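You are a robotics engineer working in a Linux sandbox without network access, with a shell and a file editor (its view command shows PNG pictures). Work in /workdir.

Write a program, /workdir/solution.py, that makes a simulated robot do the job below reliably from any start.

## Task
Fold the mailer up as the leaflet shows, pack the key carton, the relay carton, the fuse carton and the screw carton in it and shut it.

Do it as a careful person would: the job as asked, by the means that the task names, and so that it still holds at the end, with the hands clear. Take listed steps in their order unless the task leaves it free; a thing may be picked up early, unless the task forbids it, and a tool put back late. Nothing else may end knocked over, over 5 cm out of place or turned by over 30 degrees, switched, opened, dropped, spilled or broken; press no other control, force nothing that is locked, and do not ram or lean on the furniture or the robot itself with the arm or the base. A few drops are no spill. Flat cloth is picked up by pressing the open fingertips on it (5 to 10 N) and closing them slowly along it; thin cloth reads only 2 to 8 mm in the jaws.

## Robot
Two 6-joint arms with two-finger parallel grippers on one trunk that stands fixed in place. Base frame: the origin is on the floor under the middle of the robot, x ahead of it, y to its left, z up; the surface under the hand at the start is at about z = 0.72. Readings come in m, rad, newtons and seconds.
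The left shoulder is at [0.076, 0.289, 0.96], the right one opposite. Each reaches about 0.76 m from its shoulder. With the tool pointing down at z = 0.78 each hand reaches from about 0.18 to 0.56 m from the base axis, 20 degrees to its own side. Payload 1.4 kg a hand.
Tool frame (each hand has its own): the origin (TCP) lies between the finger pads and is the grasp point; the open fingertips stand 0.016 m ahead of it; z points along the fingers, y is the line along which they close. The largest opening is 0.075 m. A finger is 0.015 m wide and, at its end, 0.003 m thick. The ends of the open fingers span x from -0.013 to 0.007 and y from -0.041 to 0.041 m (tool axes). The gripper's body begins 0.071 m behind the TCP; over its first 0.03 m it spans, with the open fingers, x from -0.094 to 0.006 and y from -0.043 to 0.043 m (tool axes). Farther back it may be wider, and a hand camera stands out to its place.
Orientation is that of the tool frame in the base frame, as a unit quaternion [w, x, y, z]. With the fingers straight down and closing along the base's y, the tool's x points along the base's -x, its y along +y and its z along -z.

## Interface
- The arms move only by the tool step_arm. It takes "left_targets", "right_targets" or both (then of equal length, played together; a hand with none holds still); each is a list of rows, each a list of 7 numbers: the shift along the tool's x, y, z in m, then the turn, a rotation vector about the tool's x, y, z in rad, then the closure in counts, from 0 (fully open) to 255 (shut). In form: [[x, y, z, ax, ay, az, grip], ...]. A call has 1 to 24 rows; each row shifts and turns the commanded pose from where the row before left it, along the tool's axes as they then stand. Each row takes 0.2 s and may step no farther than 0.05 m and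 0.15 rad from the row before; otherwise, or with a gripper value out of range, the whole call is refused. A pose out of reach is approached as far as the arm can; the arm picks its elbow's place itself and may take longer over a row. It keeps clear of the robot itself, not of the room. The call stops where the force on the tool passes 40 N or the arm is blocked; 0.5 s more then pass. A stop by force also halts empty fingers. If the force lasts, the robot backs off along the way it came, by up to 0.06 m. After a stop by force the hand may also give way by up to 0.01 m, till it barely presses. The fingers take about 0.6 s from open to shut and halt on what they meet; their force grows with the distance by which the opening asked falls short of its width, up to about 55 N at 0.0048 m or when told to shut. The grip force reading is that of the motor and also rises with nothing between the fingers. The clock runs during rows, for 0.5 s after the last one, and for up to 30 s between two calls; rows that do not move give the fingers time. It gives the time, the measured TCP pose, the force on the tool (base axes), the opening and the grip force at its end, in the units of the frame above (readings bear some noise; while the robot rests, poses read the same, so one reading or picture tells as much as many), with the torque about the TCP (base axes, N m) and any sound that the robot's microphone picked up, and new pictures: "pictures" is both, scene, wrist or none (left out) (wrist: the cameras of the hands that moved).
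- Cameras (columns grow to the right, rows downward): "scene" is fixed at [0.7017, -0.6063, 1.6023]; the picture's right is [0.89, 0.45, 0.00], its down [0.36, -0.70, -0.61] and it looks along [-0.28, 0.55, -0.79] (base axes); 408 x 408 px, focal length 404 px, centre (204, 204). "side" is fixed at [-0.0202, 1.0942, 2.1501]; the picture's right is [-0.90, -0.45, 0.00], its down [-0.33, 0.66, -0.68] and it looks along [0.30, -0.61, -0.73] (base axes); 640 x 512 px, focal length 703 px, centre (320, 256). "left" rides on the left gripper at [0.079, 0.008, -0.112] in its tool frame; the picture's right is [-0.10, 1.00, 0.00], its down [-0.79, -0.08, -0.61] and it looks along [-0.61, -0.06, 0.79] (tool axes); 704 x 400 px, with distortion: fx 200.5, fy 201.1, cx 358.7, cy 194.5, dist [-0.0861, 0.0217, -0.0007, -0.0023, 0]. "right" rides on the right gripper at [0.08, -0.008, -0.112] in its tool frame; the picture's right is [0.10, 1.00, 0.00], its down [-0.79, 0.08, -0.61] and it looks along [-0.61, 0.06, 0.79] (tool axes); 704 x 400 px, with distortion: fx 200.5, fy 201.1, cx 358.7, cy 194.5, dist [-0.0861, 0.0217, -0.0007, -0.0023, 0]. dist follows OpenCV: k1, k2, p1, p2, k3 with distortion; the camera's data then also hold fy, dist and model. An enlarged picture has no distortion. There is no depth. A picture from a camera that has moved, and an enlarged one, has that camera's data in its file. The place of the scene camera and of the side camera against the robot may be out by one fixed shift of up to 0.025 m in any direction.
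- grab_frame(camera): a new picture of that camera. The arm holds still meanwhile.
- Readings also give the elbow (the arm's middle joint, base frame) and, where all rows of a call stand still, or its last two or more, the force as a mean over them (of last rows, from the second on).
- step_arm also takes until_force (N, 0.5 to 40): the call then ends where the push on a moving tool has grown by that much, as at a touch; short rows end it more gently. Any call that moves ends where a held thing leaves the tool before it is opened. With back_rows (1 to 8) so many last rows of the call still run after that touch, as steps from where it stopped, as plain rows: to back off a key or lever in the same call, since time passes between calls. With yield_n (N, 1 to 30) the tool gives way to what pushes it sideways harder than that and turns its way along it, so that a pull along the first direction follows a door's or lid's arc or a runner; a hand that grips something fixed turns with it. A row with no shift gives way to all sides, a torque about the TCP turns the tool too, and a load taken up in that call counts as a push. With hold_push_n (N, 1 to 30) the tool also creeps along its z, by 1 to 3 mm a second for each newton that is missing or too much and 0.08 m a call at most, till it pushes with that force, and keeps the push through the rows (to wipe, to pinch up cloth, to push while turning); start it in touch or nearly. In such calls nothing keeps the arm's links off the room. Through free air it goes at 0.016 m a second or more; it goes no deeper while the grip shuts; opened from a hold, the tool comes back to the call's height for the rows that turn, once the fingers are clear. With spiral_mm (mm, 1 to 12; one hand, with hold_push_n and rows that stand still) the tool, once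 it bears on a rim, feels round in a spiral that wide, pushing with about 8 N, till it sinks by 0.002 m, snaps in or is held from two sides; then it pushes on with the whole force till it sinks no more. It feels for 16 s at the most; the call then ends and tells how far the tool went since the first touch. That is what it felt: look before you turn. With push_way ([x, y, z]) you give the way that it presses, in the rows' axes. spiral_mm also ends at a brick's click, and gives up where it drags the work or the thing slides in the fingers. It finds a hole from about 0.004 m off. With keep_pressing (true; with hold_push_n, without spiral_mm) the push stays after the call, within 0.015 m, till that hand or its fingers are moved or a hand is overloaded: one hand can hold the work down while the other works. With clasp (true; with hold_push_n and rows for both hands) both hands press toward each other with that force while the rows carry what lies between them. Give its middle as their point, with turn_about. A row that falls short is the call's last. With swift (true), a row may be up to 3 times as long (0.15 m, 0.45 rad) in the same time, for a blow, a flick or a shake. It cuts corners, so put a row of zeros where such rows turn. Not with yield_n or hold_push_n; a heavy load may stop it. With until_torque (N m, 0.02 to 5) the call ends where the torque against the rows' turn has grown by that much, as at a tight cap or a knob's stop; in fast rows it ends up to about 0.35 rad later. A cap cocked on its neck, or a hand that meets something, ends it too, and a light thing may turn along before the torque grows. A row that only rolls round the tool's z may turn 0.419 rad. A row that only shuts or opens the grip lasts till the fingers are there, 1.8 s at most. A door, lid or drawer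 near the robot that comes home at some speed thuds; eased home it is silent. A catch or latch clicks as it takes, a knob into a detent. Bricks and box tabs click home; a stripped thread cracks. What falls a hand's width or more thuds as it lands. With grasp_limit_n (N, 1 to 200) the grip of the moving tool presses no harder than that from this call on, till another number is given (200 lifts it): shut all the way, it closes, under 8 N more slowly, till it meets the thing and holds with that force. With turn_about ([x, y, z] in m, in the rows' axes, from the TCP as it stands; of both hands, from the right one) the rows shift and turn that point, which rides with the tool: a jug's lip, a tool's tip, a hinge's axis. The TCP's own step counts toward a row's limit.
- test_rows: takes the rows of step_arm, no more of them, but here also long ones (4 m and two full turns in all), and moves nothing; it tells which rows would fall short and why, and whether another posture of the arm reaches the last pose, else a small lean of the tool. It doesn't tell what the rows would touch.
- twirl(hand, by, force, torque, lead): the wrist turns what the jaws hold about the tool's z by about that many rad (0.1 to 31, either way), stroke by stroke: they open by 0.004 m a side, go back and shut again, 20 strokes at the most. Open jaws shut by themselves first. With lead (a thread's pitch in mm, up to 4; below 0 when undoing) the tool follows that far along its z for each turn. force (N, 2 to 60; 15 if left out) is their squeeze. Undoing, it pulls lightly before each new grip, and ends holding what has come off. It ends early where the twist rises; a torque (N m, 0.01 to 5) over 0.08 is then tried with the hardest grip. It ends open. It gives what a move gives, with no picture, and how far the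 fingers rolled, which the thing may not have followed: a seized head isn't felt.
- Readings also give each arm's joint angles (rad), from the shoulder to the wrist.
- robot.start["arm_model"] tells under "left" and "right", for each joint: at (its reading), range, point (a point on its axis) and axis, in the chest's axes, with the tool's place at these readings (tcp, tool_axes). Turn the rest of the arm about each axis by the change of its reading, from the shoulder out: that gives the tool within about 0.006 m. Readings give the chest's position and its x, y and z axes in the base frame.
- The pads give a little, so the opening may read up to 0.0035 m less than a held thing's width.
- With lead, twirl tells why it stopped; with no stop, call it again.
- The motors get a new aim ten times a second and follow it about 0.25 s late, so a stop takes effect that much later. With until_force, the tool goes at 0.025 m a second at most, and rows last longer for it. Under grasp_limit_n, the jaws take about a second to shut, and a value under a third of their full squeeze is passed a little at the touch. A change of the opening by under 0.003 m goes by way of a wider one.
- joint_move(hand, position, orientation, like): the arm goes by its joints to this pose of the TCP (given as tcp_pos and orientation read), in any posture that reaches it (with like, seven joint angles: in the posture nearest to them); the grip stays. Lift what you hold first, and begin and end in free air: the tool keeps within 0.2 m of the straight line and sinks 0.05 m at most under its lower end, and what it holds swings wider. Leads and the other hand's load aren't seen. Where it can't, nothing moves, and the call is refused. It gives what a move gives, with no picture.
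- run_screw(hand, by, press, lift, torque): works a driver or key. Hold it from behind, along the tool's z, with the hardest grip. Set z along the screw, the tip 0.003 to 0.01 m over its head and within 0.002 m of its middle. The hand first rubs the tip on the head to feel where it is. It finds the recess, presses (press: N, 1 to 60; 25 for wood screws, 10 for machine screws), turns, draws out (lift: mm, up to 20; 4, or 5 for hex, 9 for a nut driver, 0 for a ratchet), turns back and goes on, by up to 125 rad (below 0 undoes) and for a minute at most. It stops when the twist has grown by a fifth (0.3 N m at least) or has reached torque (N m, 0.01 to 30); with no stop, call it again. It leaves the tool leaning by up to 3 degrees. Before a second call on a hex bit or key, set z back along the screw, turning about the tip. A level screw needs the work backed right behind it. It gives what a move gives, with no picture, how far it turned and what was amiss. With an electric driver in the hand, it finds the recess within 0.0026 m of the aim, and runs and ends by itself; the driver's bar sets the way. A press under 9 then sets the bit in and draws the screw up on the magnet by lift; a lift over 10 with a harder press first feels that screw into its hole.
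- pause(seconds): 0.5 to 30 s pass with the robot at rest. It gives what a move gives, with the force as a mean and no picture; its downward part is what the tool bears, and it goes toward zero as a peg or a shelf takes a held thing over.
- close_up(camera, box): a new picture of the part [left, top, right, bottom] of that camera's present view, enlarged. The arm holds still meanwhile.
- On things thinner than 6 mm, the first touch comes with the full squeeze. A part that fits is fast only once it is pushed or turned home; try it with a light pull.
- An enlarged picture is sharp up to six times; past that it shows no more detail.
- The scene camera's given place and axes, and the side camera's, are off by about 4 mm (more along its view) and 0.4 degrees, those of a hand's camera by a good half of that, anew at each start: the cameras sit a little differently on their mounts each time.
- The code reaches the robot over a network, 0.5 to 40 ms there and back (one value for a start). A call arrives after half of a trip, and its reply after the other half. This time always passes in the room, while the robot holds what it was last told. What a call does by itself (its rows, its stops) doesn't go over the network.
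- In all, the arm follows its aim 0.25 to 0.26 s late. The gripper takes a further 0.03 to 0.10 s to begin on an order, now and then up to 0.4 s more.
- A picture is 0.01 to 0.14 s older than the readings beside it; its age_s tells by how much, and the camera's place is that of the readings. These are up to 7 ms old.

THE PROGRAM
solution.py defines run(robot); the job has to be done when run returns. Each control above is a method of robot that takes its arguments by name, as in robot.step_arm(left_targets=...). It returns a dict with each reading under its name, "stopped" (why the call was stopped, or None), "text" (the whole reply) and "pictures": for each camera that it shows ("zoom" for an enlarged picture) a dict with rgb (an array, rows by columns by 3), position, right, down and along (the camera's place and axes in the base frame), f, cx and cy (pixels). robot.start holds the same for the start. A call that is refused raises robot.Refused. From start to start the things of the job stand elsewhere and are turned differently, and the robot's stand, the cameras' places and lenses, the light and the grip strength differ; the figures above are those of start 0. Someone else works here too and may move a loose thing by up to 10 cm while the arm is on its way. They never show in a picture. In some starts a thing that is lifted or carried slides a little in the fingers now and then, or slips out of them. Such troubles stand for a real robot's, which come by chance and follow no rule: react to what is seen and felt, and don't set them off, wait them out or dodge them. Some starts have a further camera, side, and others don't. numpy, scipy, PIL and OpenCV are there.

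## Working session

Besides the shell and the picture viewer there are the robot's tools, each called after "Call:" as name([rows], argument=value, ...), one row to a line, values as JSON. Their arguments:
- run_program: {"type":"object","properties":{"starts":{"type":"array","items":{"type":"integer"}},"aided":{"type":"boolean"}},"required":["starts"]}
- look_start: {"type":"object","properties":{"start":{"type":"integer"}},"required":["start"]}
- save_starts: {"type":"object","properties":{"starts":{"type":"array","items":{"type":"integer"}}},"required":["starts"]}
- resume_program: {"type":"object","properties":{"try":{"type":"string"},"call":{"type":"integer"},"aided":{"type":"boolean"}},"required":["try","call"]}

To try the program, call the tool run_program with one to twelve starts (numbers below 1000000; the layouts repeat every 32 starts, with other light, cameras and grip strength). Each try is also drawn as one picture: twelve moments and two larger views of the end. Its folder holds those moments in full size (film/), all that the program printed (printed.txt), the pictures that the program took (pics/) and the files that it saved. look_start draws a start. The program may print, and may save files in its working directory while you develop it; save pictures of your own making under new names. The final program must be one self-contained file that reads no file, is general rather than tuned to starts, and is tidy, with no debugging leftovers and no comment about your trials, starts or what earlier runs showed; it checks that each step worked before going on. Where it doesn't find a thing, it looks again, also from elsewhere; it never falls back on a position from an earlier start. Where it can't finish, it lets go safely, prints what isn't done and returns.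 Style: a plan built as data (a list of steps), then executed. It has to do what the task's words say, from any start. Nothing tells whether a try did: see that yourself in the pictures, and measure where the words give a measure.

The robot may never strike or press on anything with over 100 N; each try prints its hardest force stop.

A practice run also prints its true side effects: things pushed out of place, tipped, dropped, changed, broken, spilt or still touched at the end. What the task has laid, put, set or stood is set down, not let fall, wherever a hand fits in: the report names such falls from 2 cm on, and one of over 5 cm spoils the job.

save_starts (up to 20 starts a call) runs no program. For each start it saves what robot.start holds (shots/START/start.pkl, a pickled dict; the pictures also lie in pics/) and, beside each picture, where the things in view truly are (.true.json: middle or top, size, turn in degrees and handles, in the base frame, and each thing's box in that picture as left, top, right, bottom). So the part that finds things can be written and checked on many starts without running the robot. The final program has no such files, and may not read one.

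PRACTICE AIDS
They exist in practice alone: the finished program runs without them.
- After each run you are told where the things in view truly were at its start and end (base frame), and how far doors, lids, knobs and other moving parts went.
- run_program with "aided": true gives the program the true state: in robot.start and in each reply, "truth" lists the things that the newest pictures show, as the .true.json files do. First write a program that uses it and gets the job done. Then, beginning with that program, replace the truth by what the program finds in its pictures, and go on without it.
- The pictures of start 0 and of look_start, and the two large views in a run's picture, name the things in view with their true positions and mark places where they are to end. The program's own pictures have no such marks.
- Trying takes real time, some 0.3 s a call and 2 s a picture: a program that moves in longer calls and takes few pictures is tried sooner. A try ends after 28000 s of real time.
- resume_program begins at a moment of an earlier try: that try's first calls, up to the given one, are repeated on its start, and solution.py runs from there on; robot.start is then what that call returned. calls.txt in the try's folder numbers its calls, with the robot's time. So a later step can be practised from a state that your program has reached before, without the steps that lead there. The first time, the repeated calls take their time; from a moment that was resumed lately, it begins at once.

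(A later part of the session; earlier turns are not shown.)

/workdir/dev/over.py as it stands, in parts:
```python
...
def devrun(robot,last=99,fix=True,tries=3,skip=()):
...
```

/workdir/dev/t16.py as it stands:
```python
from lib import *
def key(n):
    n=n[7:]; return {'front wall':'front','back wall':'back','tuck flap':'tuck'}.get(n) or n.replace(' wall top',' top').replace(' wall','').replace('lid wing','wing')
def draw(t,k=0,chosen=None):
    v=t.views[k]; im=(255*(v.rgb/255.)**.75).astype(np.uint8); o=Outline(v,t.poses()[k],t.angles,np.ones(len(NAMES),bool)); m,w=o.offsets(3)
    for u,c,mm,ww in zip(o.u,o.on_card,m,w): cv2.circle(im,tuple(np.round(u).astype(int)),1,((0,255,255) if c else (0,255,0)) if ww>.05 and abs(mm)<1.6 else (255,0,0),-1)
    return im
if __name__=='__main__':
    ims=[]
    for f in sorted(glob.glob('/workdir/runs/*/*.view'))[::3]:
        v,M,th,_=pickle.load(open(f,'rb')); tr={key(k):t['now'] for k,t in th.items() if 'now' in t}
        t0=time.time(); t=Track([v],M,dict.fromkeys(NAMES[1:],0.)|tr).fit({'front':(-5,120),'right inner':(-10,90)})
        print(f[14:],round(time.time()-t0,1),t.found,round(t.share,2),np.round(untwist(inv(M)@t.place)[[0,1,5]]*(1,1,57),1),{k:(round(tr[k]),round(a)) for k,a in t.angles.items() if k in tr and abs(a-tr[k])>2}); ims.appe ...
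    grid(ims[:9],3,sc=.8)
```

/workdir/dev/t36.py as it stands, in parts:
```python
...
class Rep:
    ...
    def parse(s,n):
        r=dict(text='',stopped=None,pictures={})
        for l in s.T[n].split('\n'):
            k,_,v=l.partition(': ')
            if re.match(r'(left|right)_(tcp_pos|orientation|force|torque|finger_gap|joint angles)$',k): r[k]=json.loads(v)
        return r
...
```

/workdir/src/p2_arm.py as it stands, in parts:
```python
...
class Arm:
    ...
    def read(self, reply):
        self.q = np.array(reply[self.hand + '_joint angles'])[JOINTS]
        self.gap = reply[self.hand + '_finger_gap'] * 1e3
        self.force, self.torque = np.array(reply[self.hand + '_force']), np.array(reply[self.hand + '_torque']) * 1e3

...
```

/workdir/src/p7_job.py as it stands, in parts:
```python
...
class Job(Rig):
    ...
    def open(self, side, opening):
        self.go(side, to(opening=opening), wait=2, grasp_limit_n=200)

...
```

```bash
cd /workdir; cat src/p8a_prepare.py; cat dev/dry2.py
```

```text
# ---------------------------------------------------------------- steps: getting ready

STATION = (395, -70)
PACKING = (385, 0)
SWEPT = ((0, 0, 400, 300), (130, 190, 260, 100), (0, -15, 660, 60))     # middle and size of where the hands go low
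CALIBRATION = (((150, -20, 130), (0, 0, 180)), ((160, 50, 100), (25, 110, 195)),
               ((140, -30, 70), (10, 135, 135)), ((150, 10, 70), (30, 180, 100)))
LOOKOUTS = (((330, 360, 160), (0, 0, 135)), ((430, 400, 180), (0, 0, 180)), ((300, 470, 170), (10, 90, 160)), ((400, 290, 170), (0, 0, 170)))


def look_from(job, place, p, lean):
    point = to(p, leaning(*lean), opening=OPEN, tip=TIP)
    job.go(RIGHT, point, point, place, wait=2)
    return job.look(*HANDS)


def blank_sights(views, place):
    fits = [(view, *fit_flat(view, find_blank([view], place)[0])) for view in views if view.arm]
    return [(view, T, info) for view, T, info, found in fits
            if found > 100 and abs((view.pose @ T)[2, 3] - BENCH) < 60 and (view.pose @ T)[2, 2] > cos(9)]


def calibrated(job, sights):
    if len({view.arm for view, _, _ in sights}) < 2:
        return False
    place, sets, misfit = calibrate(job.arms, sights, job.place)
    if misfit < 2.2:
        job.place = place
        for hand, arm in job.arms.items():
            arm.offset, arm.gain, arm.mount = sets[hand]
            arm.aim = arm.pose()
    return misfit < 2.2


def survey(job):
    """Find the blank, calibrate both arms on it, then map the bench and the cartons."""
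    views = job.look('scene', *HANDS)
    job.place = find_blank(views)[0]
    sights, views, roughly = blank_sights(views, job.place), views[1:], False
    for place, (p, lean) in [(job.near(), pose) for pose in CALIBRATION] + [(ROOM, pose) for pose in LOOKOUTS[:2]]:
        roughly = roughly or calibrated(job, sights)
        views += look_from(job, place, p, lean)
        sights += blank_sights(views[-2:], job.place)
    if len(sights) < 8 or not calibrated(job, sights):
        raise Trouble('the blank was not seen well enough')
    for view in views:
        view.pose = view.arm.chain(view.q + view.arm.error(view.q))[0] @ view.arm.mount
    for name in CARTONS:
        job.cartons[name] = locate(job, name, views)
    job.bench = Bench(views, footprint(job.place) + [rectangle(T, *CARTONS[name][:2]) for name, T in job.cartons.items()])


def locate(job, name, views=()):
    """Find a carton anywhere in these views, or else from further lookouts."""
    sights = [(LIKELY, None)]
    for lookout in (*LOOKOUTS, None):
        sights += [sight_carton(view, name, view.pose[:3, 3] + 100 * view.pose[:3, 2], 300) for view in views]
        score, T = max(sights, key=lambda sight: sight[0])
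        if score > SURE or lookout is None:
            break
        views = look_from(job, ROOM, *lookout)
    if T is None:
        raise Trouble(f'the {name} carton is not seen')
    return T


def between(A, B, t):
    return flat_frame(*(A[:2, 3] + t * (B[:2, 3] - A[:2, 3])), yaw_of(A) + t * wrap(yaw_of(B) - yaw_of(A)))


def distance(A, B):
    """How far the mailer's rim moves from one place to the other."""
    return np.linalg.norm(A[:2, 3] - B[:2, 3]) + 200 * abs(np.radians(wrap(yaw_of(A) - yaw_of(B))))


def plan_route(job):
    """Choose where the blank is to lie, and a way there that keeps clear of all that has to stay."""
    def route(shift):
        n = int((distance(job.place, goal) + np.hypot(*shift)) / 7) + 2
        return [frame((*(shift * sin(180 * t)), 0)) @ between(job.place, goal, t) for t in np.linspace(0, 1, n)]

    def cost(shift):
        return np.mean([max(0, 50 - bench.clearance(place)) ** 2 for place in route(shift)]) / 20 + np.hypot(*shift) / 10
    bench = job.bench
    x = STATION[0] if bench.edge < 257 else np.clip(STATION[0], bench.edge + 66, bench.edge + 88)
    goal = min((flat_frame(x, y, -90) for y in range(STATION[1], -171, -10)), key=lambda T: max(0, 18 - bench.clearance(T)) - T[1, 3] / 20)
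    shifts = sorted(np.mgrid[-90:91:30, -150:61:30].reshape(2, -1).T, key=cost)
    job.route = route(next((shift for shift in shifts if can_slide(job, route(shift))), shifts[0]))


def round_box(place):
    """Where a hand that takes a carton would brush the folded box or its open lid."""
    return rectangle(place @ frame((0, 150, 0)), 490, 500)


def working_area(job):
    """The part of the bench that the blank and the hands sweep."""
    areas = [outline for place in job.route[::3] + job.route[-1:] for outline in footprint(place)]
    for place in job.route[-1], flat_frame(*STATION, -90):
        areas += [rectangle(place @ frame((x, y, 0)), length, width) for x, y, length, width in SWEPT]
    return job.bench.stamp(areas + [round_box(flat_frame(*PACKING, -90))], 30)


NOOKS = {1: (162, -68, -45), 2: (162, 68, 45), 3: (116, 128.5, 15), 4: (97, 241, 35)}
CAGES = [((a, side), (b, -side)) for side in (RIGHT, LEFT) for a, b in ((1, 2), (2, 1), (1, 4), (4, 1), (1, 3), (3, 1), (3, 3))]


def nook_point(place, nook, out=0):
    (x, y, way), side = NOOKS[nook[0]], nook[1]
    return apply(place, (side * (x + out * cos(way)), y + out * sin(way), 0))


def poking(side, p):
    """A comfortable orientation for a fingertip at p on the bench."""
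    way = p[:2] - SHOULDER * (1, -side)
    x, y = unit(way) * np.clip((np.hypot(*way) - 410) / 5, 0, 30) - (np.interp(p[0], (180, 270), (30, 0)), 0)
    return leaning(np.hypot(x, y), np.degrees(np.arctan2(y, x)), side * np.interp(p[0], (220, 330), (85, 60)))


def reachable(arm, T, elbow=np.pi):
    corners = apply(T, [(86, 0, -117), (-94, 43, -70), (-94, -43, -70), (6, 43, -70), (6, -43, -70)])
    return corners[0, 0] > 197 and corners[:, 0].min() > 172 and arm.reach(T, elbow) > .12


def cage_reach(job, cage, route):
    """For how many places of the route the two hands can keep their fingertips in these nooks."""
    for i in range(0, len(route) + 2, 3):
        right, left = (nook_point(route[min(i, len(route) - 1)], nook, 15 * (i == 0)) for nook in cage)
        if left[1] - right[1] < 130 or not all(
                p[0] > max(job.bench.edge + 10, 180) and reachable(job.arm(side), frame(p, poking(side, p)) @ frame(-TIP))
                for side, p in ((RIGHT, right), (LEFT, left))):
            return max(i - 2, 0)
    return len(route)


def best_cage(job, route):
    return max(((cage_reach(job, cage, route), cage) for cage in CAGES), key=lambda choice: choice[0])


def can_slide(job, route):
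    count = best_cage(job, route)[0]
    return count == len(route) or count > 5 and can_slide(job, route[count - 1:])


def slide_along(job, cage, route):
    def paths(points):
        return {hand_of(side): points(side, nook, mate) for side, nook, mate in zip((RIGHT, LEFT), cage, cage[::-1])}

    def at(side, nook, place, out=0, z=0, **more):
        p = nook_point(place, nook, out)
        return to(p - z * poking(side, p)[:, 2], poking(side, p), opening=0, tip=TIP, **more)

    def sliding(side, nook, mate):
        z = np.clip(job.tip(side)[2], -4, 4)
        return [at(side, nook, B, z=z, push=unit(nook_point(B, mate) - nook_point(B, nook)) + (0, 0, -2)
                   + unit(nook_point(B, nook) - nook_point(A, nook))) for A, B in zip([job.place] + stretch, stretch)]
    job.move(np.eye(4), paths(lambda side, nook, _: at(side, nook, route[0], 15, 100)), wait=2)
    job.see()
    if distance(job.place, route[0]) > 25:
        return
    job.move(np.eye(4), paths(lambda side, nook, _: [at(side, nook, job.place, 13, 14, speed=22), at(side, nook, job.place, 13, push=(0, 0, -2), speed=4)]), wait=2)
    for stretch in [[job.place]] + [route[i:i + 5] for i in range(1, len(route), 5)] + [route[-1:]]:
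        job.move(np.eye(4), paths(sliding), speed=9)
        job.place = stretch[-1]
        if max(np.linalg.norm(job.tip(side) - job.aim(side)) for side in (RIGHT, LEFT)) > 35:
            break
        for arm in job.arms.values():
            arm.steer()
    for side in (RIGHT, LEFT):
        job.relax(side)
    job.move(np.eye(4), paths(lambda side, nook, _: [at(side, nook, job.place, 4), at(side, nook, job.place, 8, 12, speed=6),
                                                     at(side, nook, job.place, 8, 110)]))
    job.rest()
    job.see()


def slide(job):
    """Cage the flat blank between two fingertips, set in opposite nooks of its outline, and slide it."""
    for _ in range(8):
        if distance(job.place, job.route[-1]) < 24:
            return job.rest()
        ahead = job.route[min(int(np.argmin([distance(job.place, T) for T in job.route])) + 3, len(job.route) - 1):]
        route = [between(job.place, ahead[0], t) for t in np.linspace(0, 1, int(distance(job.place, ahead[0]) / 7) + 2)] + ahead[1:]
        count, cage = best_cage(job, route)
        if count < 2:
            break
        slide_along(job, cage, route[:count])
    raise Trouble('the blank is not at the working place')
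"""Plays the plan with ideal arms; reports reach per step."""
import sys; sys.path.insert(0,'/workdir/dev')
import lib
from lib import *
import multiprocessing as mp
cv2.setNumThreads(1)
def callers():
    f=sys._getframe(); o={}
    while f: o.setdefault(f.f_code.co_name,f); f=f.f_back
    return o
class R_:
    class Refused(Exception): pass
class Dry(Job):
    def __init__(s,n):
        r=R_(); r.start=load(n); Job.__init__(s,r); th=truth(n); m=th['mailer']; s.place=flat_frame(*np.array(m['centre'][:2])*1e3,m['yaw']); s.worst=[]; s.t=0; s.log=[]; s.trace=[]
        s.cartons={k:flat_frame(*np.array(th[k+' carton']['centre'][:2])*1e3,th[k+' carton']['yaw']+90*(k in('fuse','screw'))) for k in CARTONS}
        s.bench=Bench([View(p) for p in r.start['pictures'].values()],footprint(s.place)+[rectangle(T,CARTONS[k][0]+30,CARTONS[k][1]+30) for k,T in s.cartons.items()])
        for a in s.arms.values():
            a.command=(lambda T,push,a=a,f=a.command: s.cmd(a,f,T,push))
    def cmd(s,a,f,T,push):
        c=f(T,push); cam=apply(c,(86,0,-117)); plat=(cam[0]-190)/200 if 735<cam[2]<880 else 1; q,miss=a.solve(T,a.goal)
        room=a.room(q) if miss<1 else -1
        if room<.05:
            A=inv(T)@a.chain(a.goal+a.error(a.goal))[0]; room=-round(np.degrees(np.linalg.norm(untwist(A)[3:]))+100*int(np.linalg.norm(apply(A,a.tip)-a.tip)),1)
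        s.trace.append((a.hand,T,a.opening,s.place,dict(s.angles)))
        if min(room,plat)<.1:
            fs=[v for k,v in callers().items() if 'p8' in v.f_code.co_filename or k=='one']; s.worst.append((round(min(room,plat),2),a.hand[0]+'P'*int(plat<room),f'{fs[0].f_code.co_name}:{fs[0].f_lineno}'))
        return c
    def call(s,c,**k):
        s.t+=.6+.2*len(k.get('left_targets',k.get('right_targets',[]))); C=callers(); s.clicks+=1
        for h,a in s.arms.items():
            a.q=a.goal.copy(); a.force=np.zeros(3)
            if h+'_targets' in k:
                a.gap=a.opening
                if a.opening==0:
                    for n,g in(('take_front',2),('pinch_up',60),('lock_side',9),('pinch_wing',7),('pick',0),('lift',60),('bring',60),('set_down',60)):
                        if n in C: a.gap=g or C[n].f_locals['width']-1.5; break
        return dict(stopped=None,text='')
    def see(s,loose=(),side=None): s.t+=2
    def see_closely(s,side): return s.place
    def expect(s,n,lo,hi): s.angles[n]=30 if lo in(20,18) else 5 if hi==30 else 90
lib.see_carton=lambda job,side,name,T,span=0:T
def one(n):
    j=Dry(n); o=f'{n} edge{j.bench.edge:.0f}'; t0=time.time()
    for a,side in((j.arms['left'],-1),(j.arms['right'],1)): j.go(side,to(LOOKOUTS[1][0],leaning(*LOOKOUTS[1][1]),tip=TIP),place=ROOM)
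    for k,st in enumerate(PLAN[1:last],1):
        j.worst=[]; was={k:v for k,v in j.cartons.items()}
        if st.action is square_back: j.angles['back']=70
        try: st.action(j,*st.arguments)
        except Trouble as e: o+=f' [{st.title}: {e}]'; break
        if st.action is plan_route: o+=f' st{ints(j.route[-1][:2,3])}'
        if st.action is clear and was[st.arguments[0]] is not j.cartons[st.arguments[0]]: o+=f' {st.arguments[0][0]}{ints(j.cartons[st.arguments[0]][:2,3])}'
        if j.worst: o+=f' {k}:'+','.join(map(str,min(j.worst)))
    return o+f' t={j.t:.0f} cpu{time.time()-t0:.0f}'
if __name__=='__main__':
    last=int(sys.argv[1]); print('\n'.join(mp.Pool(2).map(one,eval(sys.argv[2]))))
```

```bash
cd /workdir/dev; time python3 dry2.py 32 "range(0,32,3)" | cut -c1-400; cat > build.py <<'E'
import glob,re
parts=[open(f).read().strip('\n') for f in sorted(glob.glob('/workdir/src/p*.py'))]
open('/workdir/solution.py','w').write('\n\n\n'.join(parts)+'\n')
E
cat > stub.sh <<'E'
cat > /workdir/solution.py <<F
import sys; sys.path.insert(0,'/workdir/dev')
from over import *
$1
def run(robot): devrun(robot,fix=False,tries=${2:-4}${3:-})
F
E
head -5 ../src/p1_geom.py; python3 -m pyflakes --version
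```

```text
0 edge222 st[395,-70] k[460,-420] t=837 cpu7
3 edge268 st[356,-70] r[420,320] f[460,-380] s[500,-460] t=867 cpu7
6 edge308 st[395,-70] k[520,340] r[440,320] f[460,-360] s[520,-420] t=854 cpu7
9 edge268 st[356,-70] r[500,300] f[320,-460] s[460,-380] t=872 cpu7
12 edge318 st[395,-70] k[500,300] r[360,320] 29:-0.2,r,fold_tuck:67 t=872 cpu8
15 edge226 st[395,-70] k[460,340] f[520,-380] s[460,-440] t=839 cpu6
18 edge122 st[395,-110] k[380,320] r[520,320] s[300,-480] 9:-2.6,r,fold_back:110 t=899 cpu7
21 edge272 st[360,-70] k[500,320] r[520,400] s[520,-380] t=862 cpu7
24 edge255 st[395,-80] r[320,320] s[300,-440] 9:-0.0,r,fold_back:110 t=848 cpu7
27 edge282 st[370,-70] k[520,300] r[380,320] f[340,-460] s[520,-380] t=869 cpu7
30 edge162 st[395,-80] f[400,-460] s[300,-400] 9:-0.1,r,fold_back:110 t=867 cpu8
import itertools
import re
from collections import Counter, namedtuple
from contextlib import contextmanager

real	0m42.785s
user	1m18.352s
sys	0m0.197s
python3.13: No module named pyflakes
```

```bash
cd /workdir/dev; python3 - <<'E'
p='/workdir/src/p1_geom.py'; s=open(p).read()
if not s.startswith('"""'):
    open(p,'w').write('"""Fold a mailer, pack four cartons in it and shut it. Lengths are in mm and angles in degrees, but joint angles in rad."""\n'+s)
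E
python3 build.py; cd ..; python3 -c "import ast;ast.parse(open('solution.py').read())"; wc solution.py
```

```text
 1920 12276 93735 solution.py
```

Call:
run_program(starts=[126,146])

```text
start 126: the program ran to its end; ended at 1036 s after 560 calls; force stops 1, the hardest at 40 N; side effects: none; picture: runs/095_start126/film.png
truly, at the start (base frame, m): mailer middle [0.455, -0.141, 0.721], turned 12.0 degrees; key carton middle [0.44, 0.34, 0.728], turned 25.0 degrees; mailer inside top [0.454, -0.137, 0.723], turned 12.0 degrees; relay carton middle [0.248, 0.287, 0.73], turned -4.0 degrees; fuse carton middle [0.397, -0.369, 0.728], turned -143.0 degrees; screw carton middle [0.254, -0.314, 0.728], turned -155.0 degrees; mailer left front ear middle [0.348, -0.256, 0.721], turned to -0.0 degrees (shut 90.0, open 0.0); mailer left outer wall middle [0.322, -0.168, 0.721], turned to 0.0 degrees (shut 90.0, open 0.0); mailer left wall top middle [0.288, -0.175, 0.721], turned to 0.0 degrees (shut 90.0, open 0.0); mailer left inner wall middle [0.255, -0.182, 0.721], turned to 0.0 degrees (shut 90.0, open 0.0); mailer front wall middle [0.473, -0.232, 0.721], turned to 0.0 degrees (shut 90.0, open 0.0); mailer left back ear middle [0.311, -0.077, 0.721], turned to 0.0 degrees (shut 90.0, open 0.0); mailer left lid wing middle [0.304, 0.017, 0.721], turned to 0.0 degrees (shut 90.0, open 0.0); mailer back wall middle [0.436, -0.05, 0.721], turned to -0.0 degrees (shut 90.0, open 0.0); mailer tuck flap middle [0.4, 0.126, 0.721], turned to -0.0 degrees (shut 90.0, open 0.0); mailer lid middle [0.417, 0.04, 0.721], turned to -0.0 degrees (shut 90.0, open 0.0)
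truly, at the end (base frame, m): mailer middle [0.391, -0.001, 0.721], turned -88.0 degrees; key carton middle [0.428, 0.002, 0.731], turned -86.0 degrees; mailer inside top [0.395, -0.001, 0.723], turned -88.0 degrees; relay carton middle [0.378, 0.041, 0.733], turned -88.0 degrees; screw carton middle [0.384, -0.06, 0.731], turned -177.0 degrees; mailer left wall top middle [0.387, 0.099, 0.784], turned to 92.8 degrees (shut 90.0, open 0.0); mailer right wall top middle [0.394, -0.101, 0.784], turned to 91.2 degrees (shut 90.0, open 0.0); mailer right front ear middle [0.36, -0.102, 0.752], turned to 89.5 degrees (shut 90.0, open 0.0); mailer left outer wall middle [0.387, 0.103, 0.753], turned to 89.6 degrees (shut 90.0, open 0.0); mailer right outer wall middle [0.395, -0.104, 0.753], turned to 89.6 degrees (shut 90.0, open 0.0); mailer left inner wall middle [0.387, 0.096, 0.753], turned to 86.5 degrees (shut 90.0, open 0.0); mailer right inner wall middle [0.394, -0.097, 0.753], turned to 88.1 degrees (shut 90.0, open 0.0); mailer right lid wing middle [0.395, -0.091, 0.759], turned to 95.2 degrees (shut 90.0, open 0.0); mailer left lid wing middle [0.388, 0.086, 0.759], turned to 102.8 degrees (shut 90.0, open 0.0); mailer left back ear middle [0.42, 0.101, 0.751], turned to 89.6 degrees (shut 90.0, open 0.0); mailer right back ear middle [0.428, -0.099, 0.751], turned to 89.6 degrees (shut 90.0, open 0.0)
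truly, parts that move: mailer left front ear turns from 90 (shut) to 0 (open) degrees: -0 at the start, -77 to 172 on the way, 89.5 at the end; mailer left outer wall turns from 90 (shut) to 0 (open) degrees: 0 at the start, -1.8 to 90.4 on the way, 89.6 at the end; mailer left wall top turns from 90 (shut) to 0 (open) degrees: 0 at the start, -0.9 to 98.9 on the way, 92.8 at the end; mailer left inner wall turns from 90 (shut) to 0 (open) degrees: 0 at the start, 0 to 109 on the way, 86.5 at the end; mailer front wall turns from 90 (shut) to 0 (open) degrees: 0 at the start, 0 to 161 on the way, 89.5 at the end; mailer left back ear turns from 90 (shut) to 0 (open) degrees: 0 at the start, -55.2 to 170.5 on the way, 89.6 at the end; mailer left lid wing turns from 90 (shut) to 0 (open) degrees: 0 at the start, 0 to 172 on the way, 102.8 at the end; mailer back wall turns from 90 (shut) to 0 (open) degrees: -0 at the start, -0.1 to 156.2 on the way, 90.9 at the end
Could not fold the front wall up: the edge slipped from the fingers
Could not lift the back wall: the edge slipped from the fingers
Could not lift the back wall: the edge slipped from the fingers
Could not fold the back wall up: stopped in row 8 (right hand): the force on the tool passed its limit at 40 N (the readings are from after the stop); the commanded pose is now the measured one
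Could not fold the right side wall up and lock it: stopped in row 4 (right hand): the arm was blocked; the commanded pose is now the measured one
The mailer is folded, packed and shut.

start 146: the program ran to its end; ended at 1030 s after 566 calls; force stops 1, the hardest at 40 N; side effects: none; picture: runs/095_start146/film.png
truly, at the start (base frame, m): mailer middle [0.308, -0.212, 0.721], turned -132.0 degrees; key carton middle [0.381, 0.232, 0.728], turned -131.0 degrees; mailer inside top [0.311, -0.215, 0.723], turned -132.0 degrees; relay carton middle [0.352, 0.069, 0.73], turned 161.0 degrees; fuse carton middle [0.233, -0.535, 0.728], turned 101.0 degrees; screw carton middle [0.265, -0.446, 0.728], turned 13.0 degrees; mailer right lid wing middle [0.37, -0.422, 0.721], turned to 0.0 degrees (shut 90.0, open 0.0); mailer right back ear middle [0.292, -0.368, 0.721], turned to 0.0 degrees (shut 90.0, open 0.0); mailer left front ear middle [0.325, -0.056, 0.721], turned to -0.0 degrees (shut 90.0, open 0.0); mailer lid middle [0.446, -0.335, 0.721], turned to -0.0 degrees (shut 90.0, open 0.0); mailer back wall middle [0.378, -0.274, 0.721], turned to -0.0 degrees (shut 90.0, open 0.0); mailer tuck flap middle [0.512, -0.394, 0.721], turned to -0.0 degrees (shut 90.0, open 0.0); mailer front wall middle [0.239, -0.151, 0.721], turned to 0.0 degrees (shut 90.0, open 0.0); mailer right outer wall middle [0.219, -0.313, 0.721], turned to 0.0 degrees (shut 90.0, open 0.0); mailer right wall top middle [0.195, -0.339, 0.721], turned to 0.0 degrees (shut 90.0, open 0.0); mailer left outer wall middle [0.398, -0.112, 0.721], turned to 0.0 degrees (shut 90.0, open 0.0)
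truly, at the end (base frame, m): mailer middle [0.379, 0.002, 0.721], turned -90.0 degrees; key carton middle [0.416, 0.008, 0.731], turned -90.0 degrees; mailer inside top [0.383, 0.002, 0.723], turned -90.0 degrees; relay carton middle [0.364, 0.046, 0.733], turned 108.0 degrees; fuse carton middle [0.366, -0.007, 0.731], turned 0.0 degrees; screw carton middle [0.365, -0.05, 0.731], turned 0.0 degrees; mailer right wall top middle [0.379, -0.098, 0.784], turned to 92.6 degrees (shut 90.0, open 0.0); mailer left wall top middle [0.379, 0.102, 0.784], turned to 92.1 degrees (shut 90.0, open 0.0); mailer right outer wall middle [0.379, -0.102, 0.753], turned to 89.6 degrees (shut 90.0, open 0.0); mailer right front ear middle [0.344, -0.098, 0.752], turned to 89.5 degrees (shut 90.0, open 0.0); mailer left front ear middle [0.345, 0.102, 0.752], turned to 89.5 degrees (shut 90.0, open 0.0); mailer left outer wall middle [0.379, 0.105, 0.753], turned to 89.6 degrees (shut 90.0, open 0.0); mailer right inner wall middle [0.379, -0.094, 0.753], turned to 86.8 degrees (shut 90.0, open 0.0); mailer right lid wing middle [0.379, -0.088, 0.759], turned to 94.8 degrees (shut 90.0, open 0.0); mailer left inner wall middle [0.379, 0.098, 0.753], turned to 87.2 degrees (shut 90.0, open 0.0); mailer left lid wing middle [0.379, 0.089, 0.759], turned to 103.3 degrees (shut 90.0, open 0.0)
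truly, parts that move: mailer right lid wing turns from 90 (shut) to 0 (open) degrees: 0 at the start, -18.1 to 172 on the way, 94.8 at the end; mailer right back ear turns from 90 (shut) to 0 (open) degrees: 0 at the start, -71.5 to 172 on the way, 89.6 at the end; mailer left front ear turns from 90 (shut) to 0 (open) degrees: -0 at the start, -71.5 to 171.9 on the way, 89.5 at the end; mailer lid turns from 90 (shut) to 0 (open) degrees: -0 at the start, -12.4 to 91 on the way, 91 at the end; mailer back wall turns from 90 (shut) to 0 (open) degrees: -0 at the start, -0.1 to 160.5 on the way, 91.2 at the end; mailer tuck flap turns from 90 (shut) to 0 (open) degrees: -0 at the start, -1.3 to 115.2 on the way, 88.6 at the end; mailer front wall turns from 90 (shut) to 0 (open) degrees: 0 at the start, 0 to 159.7 on the way, 89.1 at the end; mailer right outer wall turns from 90 (shut) to 0 (open) degrees: 0 at the start, -0.8 to 90.4 on the way, 89.6 at the end
Could not fold the left back ear in: stopped in row 8 (left hand): the force on the tool passed its limit at 40 N (the readings are from after the stop); the commanded pose is now the measured one
Could not pack the key carton: the key carton was missed
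Could not fold the right wing: the right wing panel stands at 48 degrees
Could not fold the left wing and the tuck flap: the wing is not between the fingers
The mailer is folded, packed and shut.
```

```bash
cd /workdir; ls runs/095_start126 runs/095_start126/film | head -40
```

```text
runs/095_start126:
calls.txt
film
film.png
pics
printed.txt
solution.py

runs/095_start126/film:
00_0s.png
01_41s.png
02_77s.png
03_112s.png
04_165s.png
05_229s.png
06_365s.png
07_512s.png
08_665s.png
09_777s.png
10_912s.png
11_1036s.png
```

View /workdir/runs/095_start126/film.png

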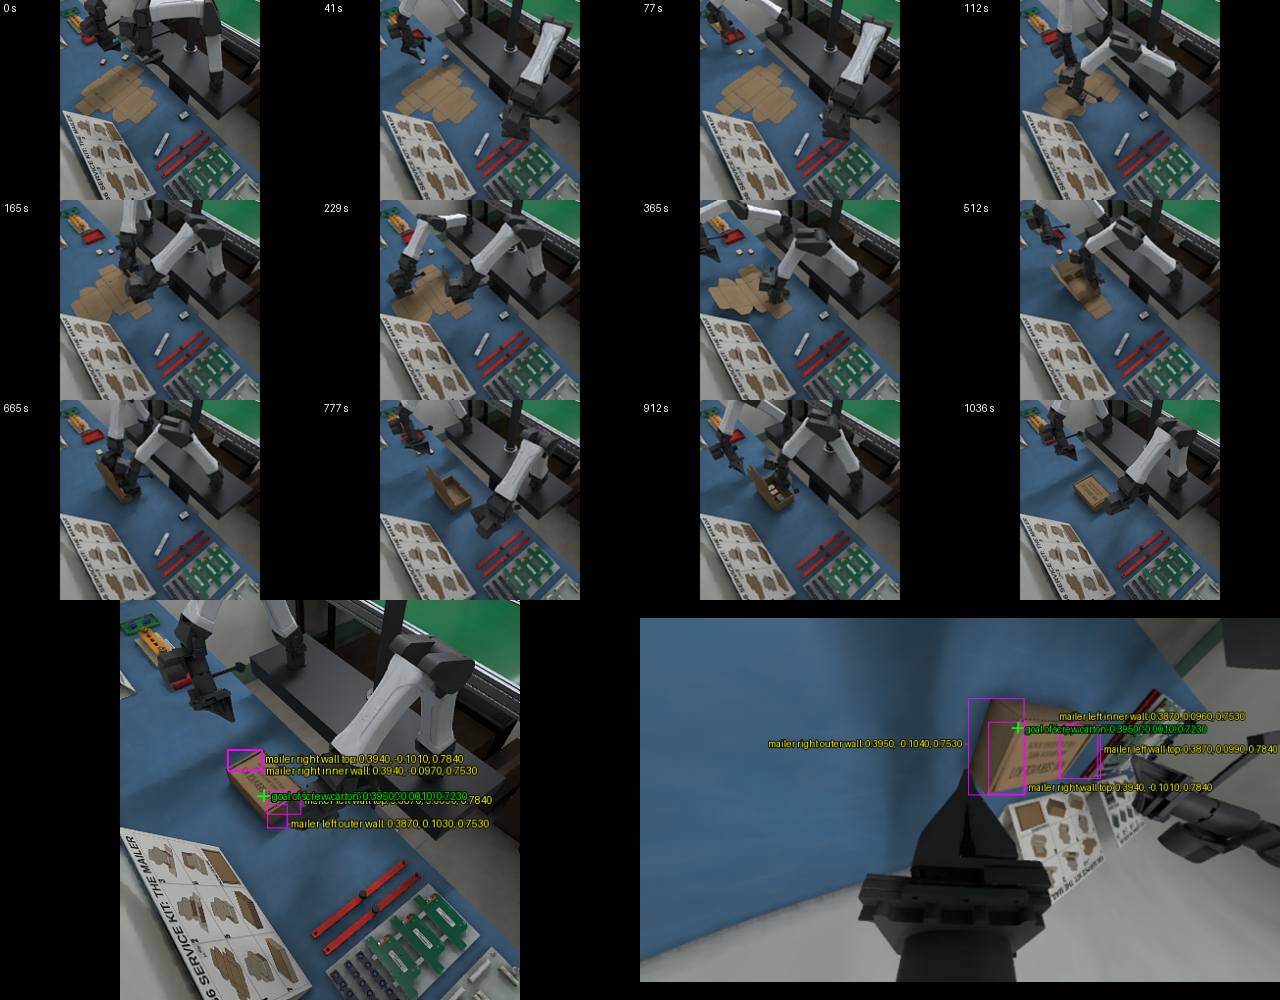

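```bash
cd /workdir; cp solution.py /workdir/dev/final_095.py; bash dev/stub.sh "" 5; cat solution.py; cat dev/lg.sh
```

```text
import sys; sys.path.insert(0,'/workdir/dev')
from over import *

def run(robot): devrun(robot,fix=False,tries=5)
#!/bin/bash
cd /workdir; n=$(ls runs | sort -n | tail -1 | cut -d_ -f1)
for r in runs/${n}_*; do echo "== $r"; if [ -n "$1" ]; then cat $r/log.txt; else grep -v 'locate\|pick:\|transfer:\|park:\|pack:' $r/log.txt | awk '/see#/ && !/BAD|\+|tilt/ {split($2,a,"/"); if (a[1]>0.6) next} /^[0-9]+ [a-z_]+ #[0-9]+ [0-9]+s/ {printf "%s%s ", $1,$3; nl=1; next} {if(nl){print ""; nl=0}; print}'; fi | cut -c1-230; grep -A12 Traceback $r/printed.txt | tail -8; done; date
```

Call:
run_program(starts=[160,162,169,171,173,174,177,179,180,183,184,189], aided=true)

```text
start 160: the program ran to its end; ended at 846 s after 457 calls; force stops 0; side effects: none; picture: runs/096_start160/film.png
truly, at the start (base frame, m): mailer middle [0.413, -0.1, 0.721], turned -116.0 degrees; key carton middle [0.341, 0.182, 0.728], turned -53.0 degrees; mailer inside top [0.417, -0.102, 0.723], turned -116.0 degrees; relay carton middle [0.41, 0.356, 0.73], turned -89.0 degrees; fuse carton middle [0.385, -0.458, 0.728], turned 119.0 degrees; screw carton middle [0.531, -0.413, 0.728], turned 86.0 degrees; mailer front wall middle [0.33, -0.059, 0.721], turned to 0.0 degrees (shut 90.0, open 0.0); mailer left front ear middle [0.387, 0.054, 0.721], turned to -0.0 degrees (shut 90.0, open 0.0); mailer right front ear middle [0.275, -0.174, 0.721], turned to -0.0 degrees (shut 90.0, open 0.0); mailer right outer wall middle [0.354, -0.222, 0.721], turned to 0.0 degrees (shut 90.0, open 0.0); mailer right wall top middle [0.338, -0.253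, 0.721], turned to 0.0 degrees (shut 90.0, open 0.0); mailer right inner wall middle [0.323, -0.284, 0.721], turned to 0.0 degrees (shut 90.0, open 0.0); mailer left outer wall middle [0.473, 0.021, 0.721], turned to 0.0 degrees (shut 90.0, open 0.0); mailer left wall top middle [0.488, 0.052, 0.721], turned to 0.0 degrees (shut 90.0, open 0.0); mailer right back ear middle [0.439, -0.255, 0.721], turned to 0.0 degrees (shut 90.0, open 0.0); mailer left inner wall middle [0.504, 0.083, 0.721], turned to 0.0 degrees (shut 90.0, open 0.0)
truly, at the end (base frame, m): mailer middle [0.39, -0.012, 0.721], turned -92.0 degrees; key carton middle [0.428, -0.01, 0.731], turned -91.0 degrees; mailer inside top [0.394, -0.012, 0.723], turned -92.0 degrees; relay carton middle [0.378, 0.033, 0.733], turned 89.0 degrees; fuse carton middle [0.381, -0.021, 0.731], turned 178.0 degrees; screw carton middle [0.377, -0.066, 0.731], turned -2.0 degrees; mailer right wall top middle [0.387, -0.112, 0.784], turned to 91.9 degrees (shut 90.0, open 0.0); mailer left wall top middle [0.392, 0.089, 0.784], turned to 92.3 degrees (shut 90.0, open 0.0); mailer left front ear middle [0.357, 0.09, 0.753], turned to 89.6 degrees (shut 90.0, open 0.0); mailer right outer wall middle [0.387, -0.115, 0.753], turned to 89.6 degrees (shut 90.0, open 0.0); mailer left outer wall middle [0.393, 0.092, 0.753], turned to 89.6 degrees (shut 90.0, open 0.0); mailer right inner wall middle [0.387, -0.108, 0.753], turned to 87.4 degrees (shut 90.0, open 0.0); mailer left inner wall middle [0.392, 0.085, 0.753], turned to 87.0 degrees (shut 90.0, open 0.0); mailer right lid wing middle [0.387, -0.101, 0.759], turned to 95.0 degrees (shut 90.0, open 0.0); mailer left lid wing middle [0.392, 0.075, 0.759],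 turned to 102.9 degrees (shut 90.0, open 0.0); mailer right back ear middle [0.42, -0.113, 0.751], turned to 89.6 degrees (shut 90.0, open 0.0)
truly, parts that move: mailer front wall turns from 90 (shut) to 0 (open) degrees: 0 at the start, 0 to 161.1 on the way, 88.1 at the end; mailer left front ear turns from 90 (shut) to 0 (open) degrees: -0 at the start, -77.4 to 172 on the way, 89.6 at the end; mailer right front ear turns from 90 (shut) to 0 (open) degrees: -0 at the start, -77.4 to 172 on the way, 89.5 at the end; mailer right outer wall turns from 90 (shut) to 0 (open) degrees: 0 at the start, -0.8 to 90.4 on the way, 89.6 at the end; mailer right wall top turns from 90 (shut) to 0 (open) degrees: 0 at the start, -0.8 to 98.9 on the way, 91.9 at the end; mailer right inner wall turns from 90 (shut) to 0 (open) degrees: 0 at the start, -0.3 to 111 on the way, 87.4 at the end; mailer left outer wall turns from 90 (shut) to 0 (open) degrees: 0 at the start, -0.8 to 90.4 on the way, 89.6 at the end; mailer left wall top turns from 90 (shut) to 0 (open) degrees: 0 at the start, -0.7 to 99.1 on the way, 92.3 at the end

start 162: the program ran to its end; ended at 875 s after 487 calls; force stops 0; side effects: none; picture: runs/096_start162/film.png
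truly, at the start (base frame, m): mailer middle [0.378, 0.018, 0.721], turned -111.0 degrees; key carton middle [0.356, 0.396, 0.728], turned 75.0 degrees; mailer inside top [0.382, 0.017, 0.723], turned -111.0 degrees; relay carton middle [0.433, 0.379, 0.73], turned -93.0 degrees; fuse carton middle [0.554, -0.282, 0.728], turned -125.0 degrees; screw carton middle [0.263, -0.3, 0.728], turned 67.0 degrees; mailer left inner wall middle [0.453, 0.208, 0.721], turned to 0.0 degrees (shut 90.0, open 0.0); mailer left front ear middle [0.339, 0.171, 0.721], turned to -0.0 degrees (shut 90.0, open 0.0); mailer left wall top middle [0.44, 0.177, 0.721], turned to 0.0 degrees (shut 90.0, open 0.0); mailer left outer wall middle [0.427, 0.144, 0.721], turned to 0.0 degrees (shut 90.0, open 0.0); mailer right front ear middle [0.246, -0.067, 0.721], turned to -0.0 degrees (shut 90.0, open 0.0); mailer left back ear middle [0.51, 0.103, 0.721], turned to 0.0 degrees (shut 90.0, open 0.0); mailer right outer wall middle [0.328, -0.107, 0.721], turned to 0.0 degrees (shut 90.0, open 0.0); mailer right wall top middle [0.316, -0.14, 0.721], turned to 0.0 degrees (shut 90.0, open 0.0); mailer front wall middle [0.291, 0.052, 0.721], turned to 0.0 degrees (shut 90.0, open 0.0); mailer right inner wall middle [0.303, -0.172, 0.721], turned to 0.0 degrees (shut 90.0, open 0.0)
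truly, at the end (base frame, m): mailer middle [0.393, -0.002, 0.721], turned -89.0 degrees; key carton middle [0.432, 0.002, 0.731], turned -88.0 degrees; mailer inside top [0.397, -0.002, 0.723], turned -89.0 degrees; relay carton middle [0.382, 0.04, 0.733], turned 90.0 degrees; fuse carton middle [0.383, -0.011, 0.731], turned 1.0 degrees; screw carton middle [0.374, -0.051, 0.731], turned 1.0 degrees; mailer left wall top middle [0.392, 0.098, 0.784], turned to 92.3 degrees (shut 90.0, open 0.0); mailer right wall top middle [0.395, -0.102, 0.784], turned to 92.9 degrees (shut 90.0, open 0.0); mailer left front ear middle [0.357, 0.097, 0.752], turned to 89.5 degrees (shut 90.0, open 0.0); mailer left outer wall middle [0.392, 0.101, 0.753], turned to 89.6 degrees (shut 90.0, open 0.0); mailer left inner wall middle [0.392, 0.094, 0.753], turned to 87.1 degrees (shut 90.0, open 0.0); mailer right outer wall middle [0.395, -0.106, 0.753], turned to 89.6 degrees (shut 90.0, open 0.0); mailer right front ear middle [0.36, -0.103, 0.752], turned to 89.5 degrees (shut 90.0, open 0.0); mailer left lid wing middle [0.392, 0.084, 0.759], turned to 103.3 degrees (shut 90.0, open 0.0); mailer right inner wall middle [0.395, -0.099, 0.753], turned to 86.4 degrees (shut 90.0, open 0.0); mailer right lid wing middle [0.395, -0.092, 0.759], turned to 94.8 degrees (shut 90.0, open 0.0)
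truly, parts that move: mailer left inner wall turns from 90 (shut) to 0 (open) degrees: 0 at the start, 0 to 108.7 on the way, 87.1 at the end; mailer left front ear turns from 90 (shut) to 0 (open) degrees: -0 at the start, -75.1 to 172 on the way, 89.5 at the end; mailer left wall top turns from 90 (shut) to 0 (open) degrees: 0 at the start, -0.9 to 97.9 on the way, 92.3 at the end; mailer left outer wall turns from 90 (shut) to 0 (open) degrees: 0 at the start, -1.5 to 90.5 on the way, 89.6 at the end; mailer right front ear turns from 90 (shut) to 0 (open) degrees: -0 at the start, -75.1 to 172 on the way, 89.5 at the end; mailer left back ear turns from 90 (shut) to 0 (open) degrees: 0 at the start, -44.9 to 171.3 on the way, 90 at the end; mailer right outer wall turns from 90 (shut) to 0 (open) degrees: 0 at the start, -1 to 90.4 on the way, 89.6 at the end; mailer right wall top turns from 90 (shut) to 0 (open) degrees: 0 at the start, -0.7 to 98.8 on the way, 92.9 at the end
Could not pack the screw carton: the screw carton was missed
Could not pack the screw carton: stopped in row 12 (right hand): the held thing left the tool; the commanded pose is now the measured one

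start 169: the program ran to its end; ended at 868 s after 484 calls; force stops 0; side effects: none; picture: runs/096_start169/film.png
truly, at the start (base frame, m): mailer middle [0.409, 0.007, 0.721], turned -70.0 degrees; key carton middle [0.542, 0.422, 0.728], turned 176.0 degrees; mailer inside top [0.412, 0.008, 0.723], turned -70.0 degrees; relay carton middle [0.501, 0.269, 0.73], turned -124.0 degrees; fuse carton middle [0.354, -0.376, 0.728], turned 100.0 degrees; screw carton middle [0.357, -0.265, 0.728], turned -111.0 degrees; mailer left wall top middle [0.35, 0.166, 0.721], turned to 0.0 degrees (shut 90.0, open 0.0); mailer left inner wall middle [0.338, 0.198, 0.721], turned to 0.0 degrees (shut 90.0, open 0.0); mailer right front ear middle [0.367, -0.145, 0.721], turned to -0.0 degrees (shut 90.0, open 0.0); mailer left outer wall middle [0.362, 0.133, 0.721], turned to 0.0 degrees (shut 90.0, open 0.0); mailer front wall middle [0.322, -0.025, 0.721], turned to 0.0 degrees (shut 90.0, open 0.0); mailer left back ear middle [0.451, 0.158, 0.721], turned to 0.0 degrees (shut 90.0, open 0.0); mailer left front ear middle [0.279, 0.094, 0.721], turned to -0.0 degrees (shut 90.0, open 0.0); mailer right outer wall middle [0.455, -0.12, 0.721], turned to 0.0 degrees (shut 90.0, open 0.0); mailer right wall top middle [0.467, -0.153, 0.721], turned to 0.0 degrees (shut 90.0, open 0.0); mailer right inner wall middle [0.479, -0.185, 0.721], turned to 0.0 degrees (shut 90.0, open 0.0)
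truly, at the end (base frame, m): mailer middle [0.387, 0.001, 0.721], turned -88.0 degrees; key carton middle [0.423, 0.006, 0.731], turned 92.0 degrees; relay carton middle [0.375, 0.048, 0.733], turned 92.0 degrees; screw carton middle [0.376, -0.053, 0.731], turned -178.0 degrees; mailer left wall top middle [0.384, 0.101, 0.784], turned to 91.3 degrees (shut 90.0, open 0.0); mailer right wall top middle [0.39, -0.099, 0.784], turned to 91.9 degrees (shut 90.0, open 0.0); mailer left outer wall middle [0.384, 0.104, 0.753], turned to 89.6 degrees (shut 90.0, open 0.0); mailer left front ear middle [0.349, 0.1, 0.752], turned to 89.5 degrees (shut 90.0, open 0.0); mailer right front ear middle [0.355, -0.1, 0.752], turned to 89.5 degrees (shut 90.0, open 0.0); mailer right outer wall middle [0.39, -0.103, 0.753], turned to 89.6 degrees (shut 90.0, open 0.0); mailer left inner wall middle [0.384, 0.097, 0.753], turned to 88.0 degrees (shut 90.0, open 0.0); mailer right inner wall middle [0.39, -0.095, 0.753], turned to 87.5 degrees (shut 90.0, open 0.0); mailer right lid wing middle [0.39, -0.089, 0.759], turned to 94.8 degrees (shut 90.0, open 0.0); mailer left lid wing middle [0.384, 0.087, 0.759], turned to 103.3 degrees (shut 90.0, open 0.0); mailer left back ear middle [0.417, 0.102, 0.751], turned to 89.6 degrees (shut 90.0, open 0.0); mailer right back ear middle [0.423, -0.098, 0.751], turned to 89.6 degrees (shut 90.0, open 0.0)
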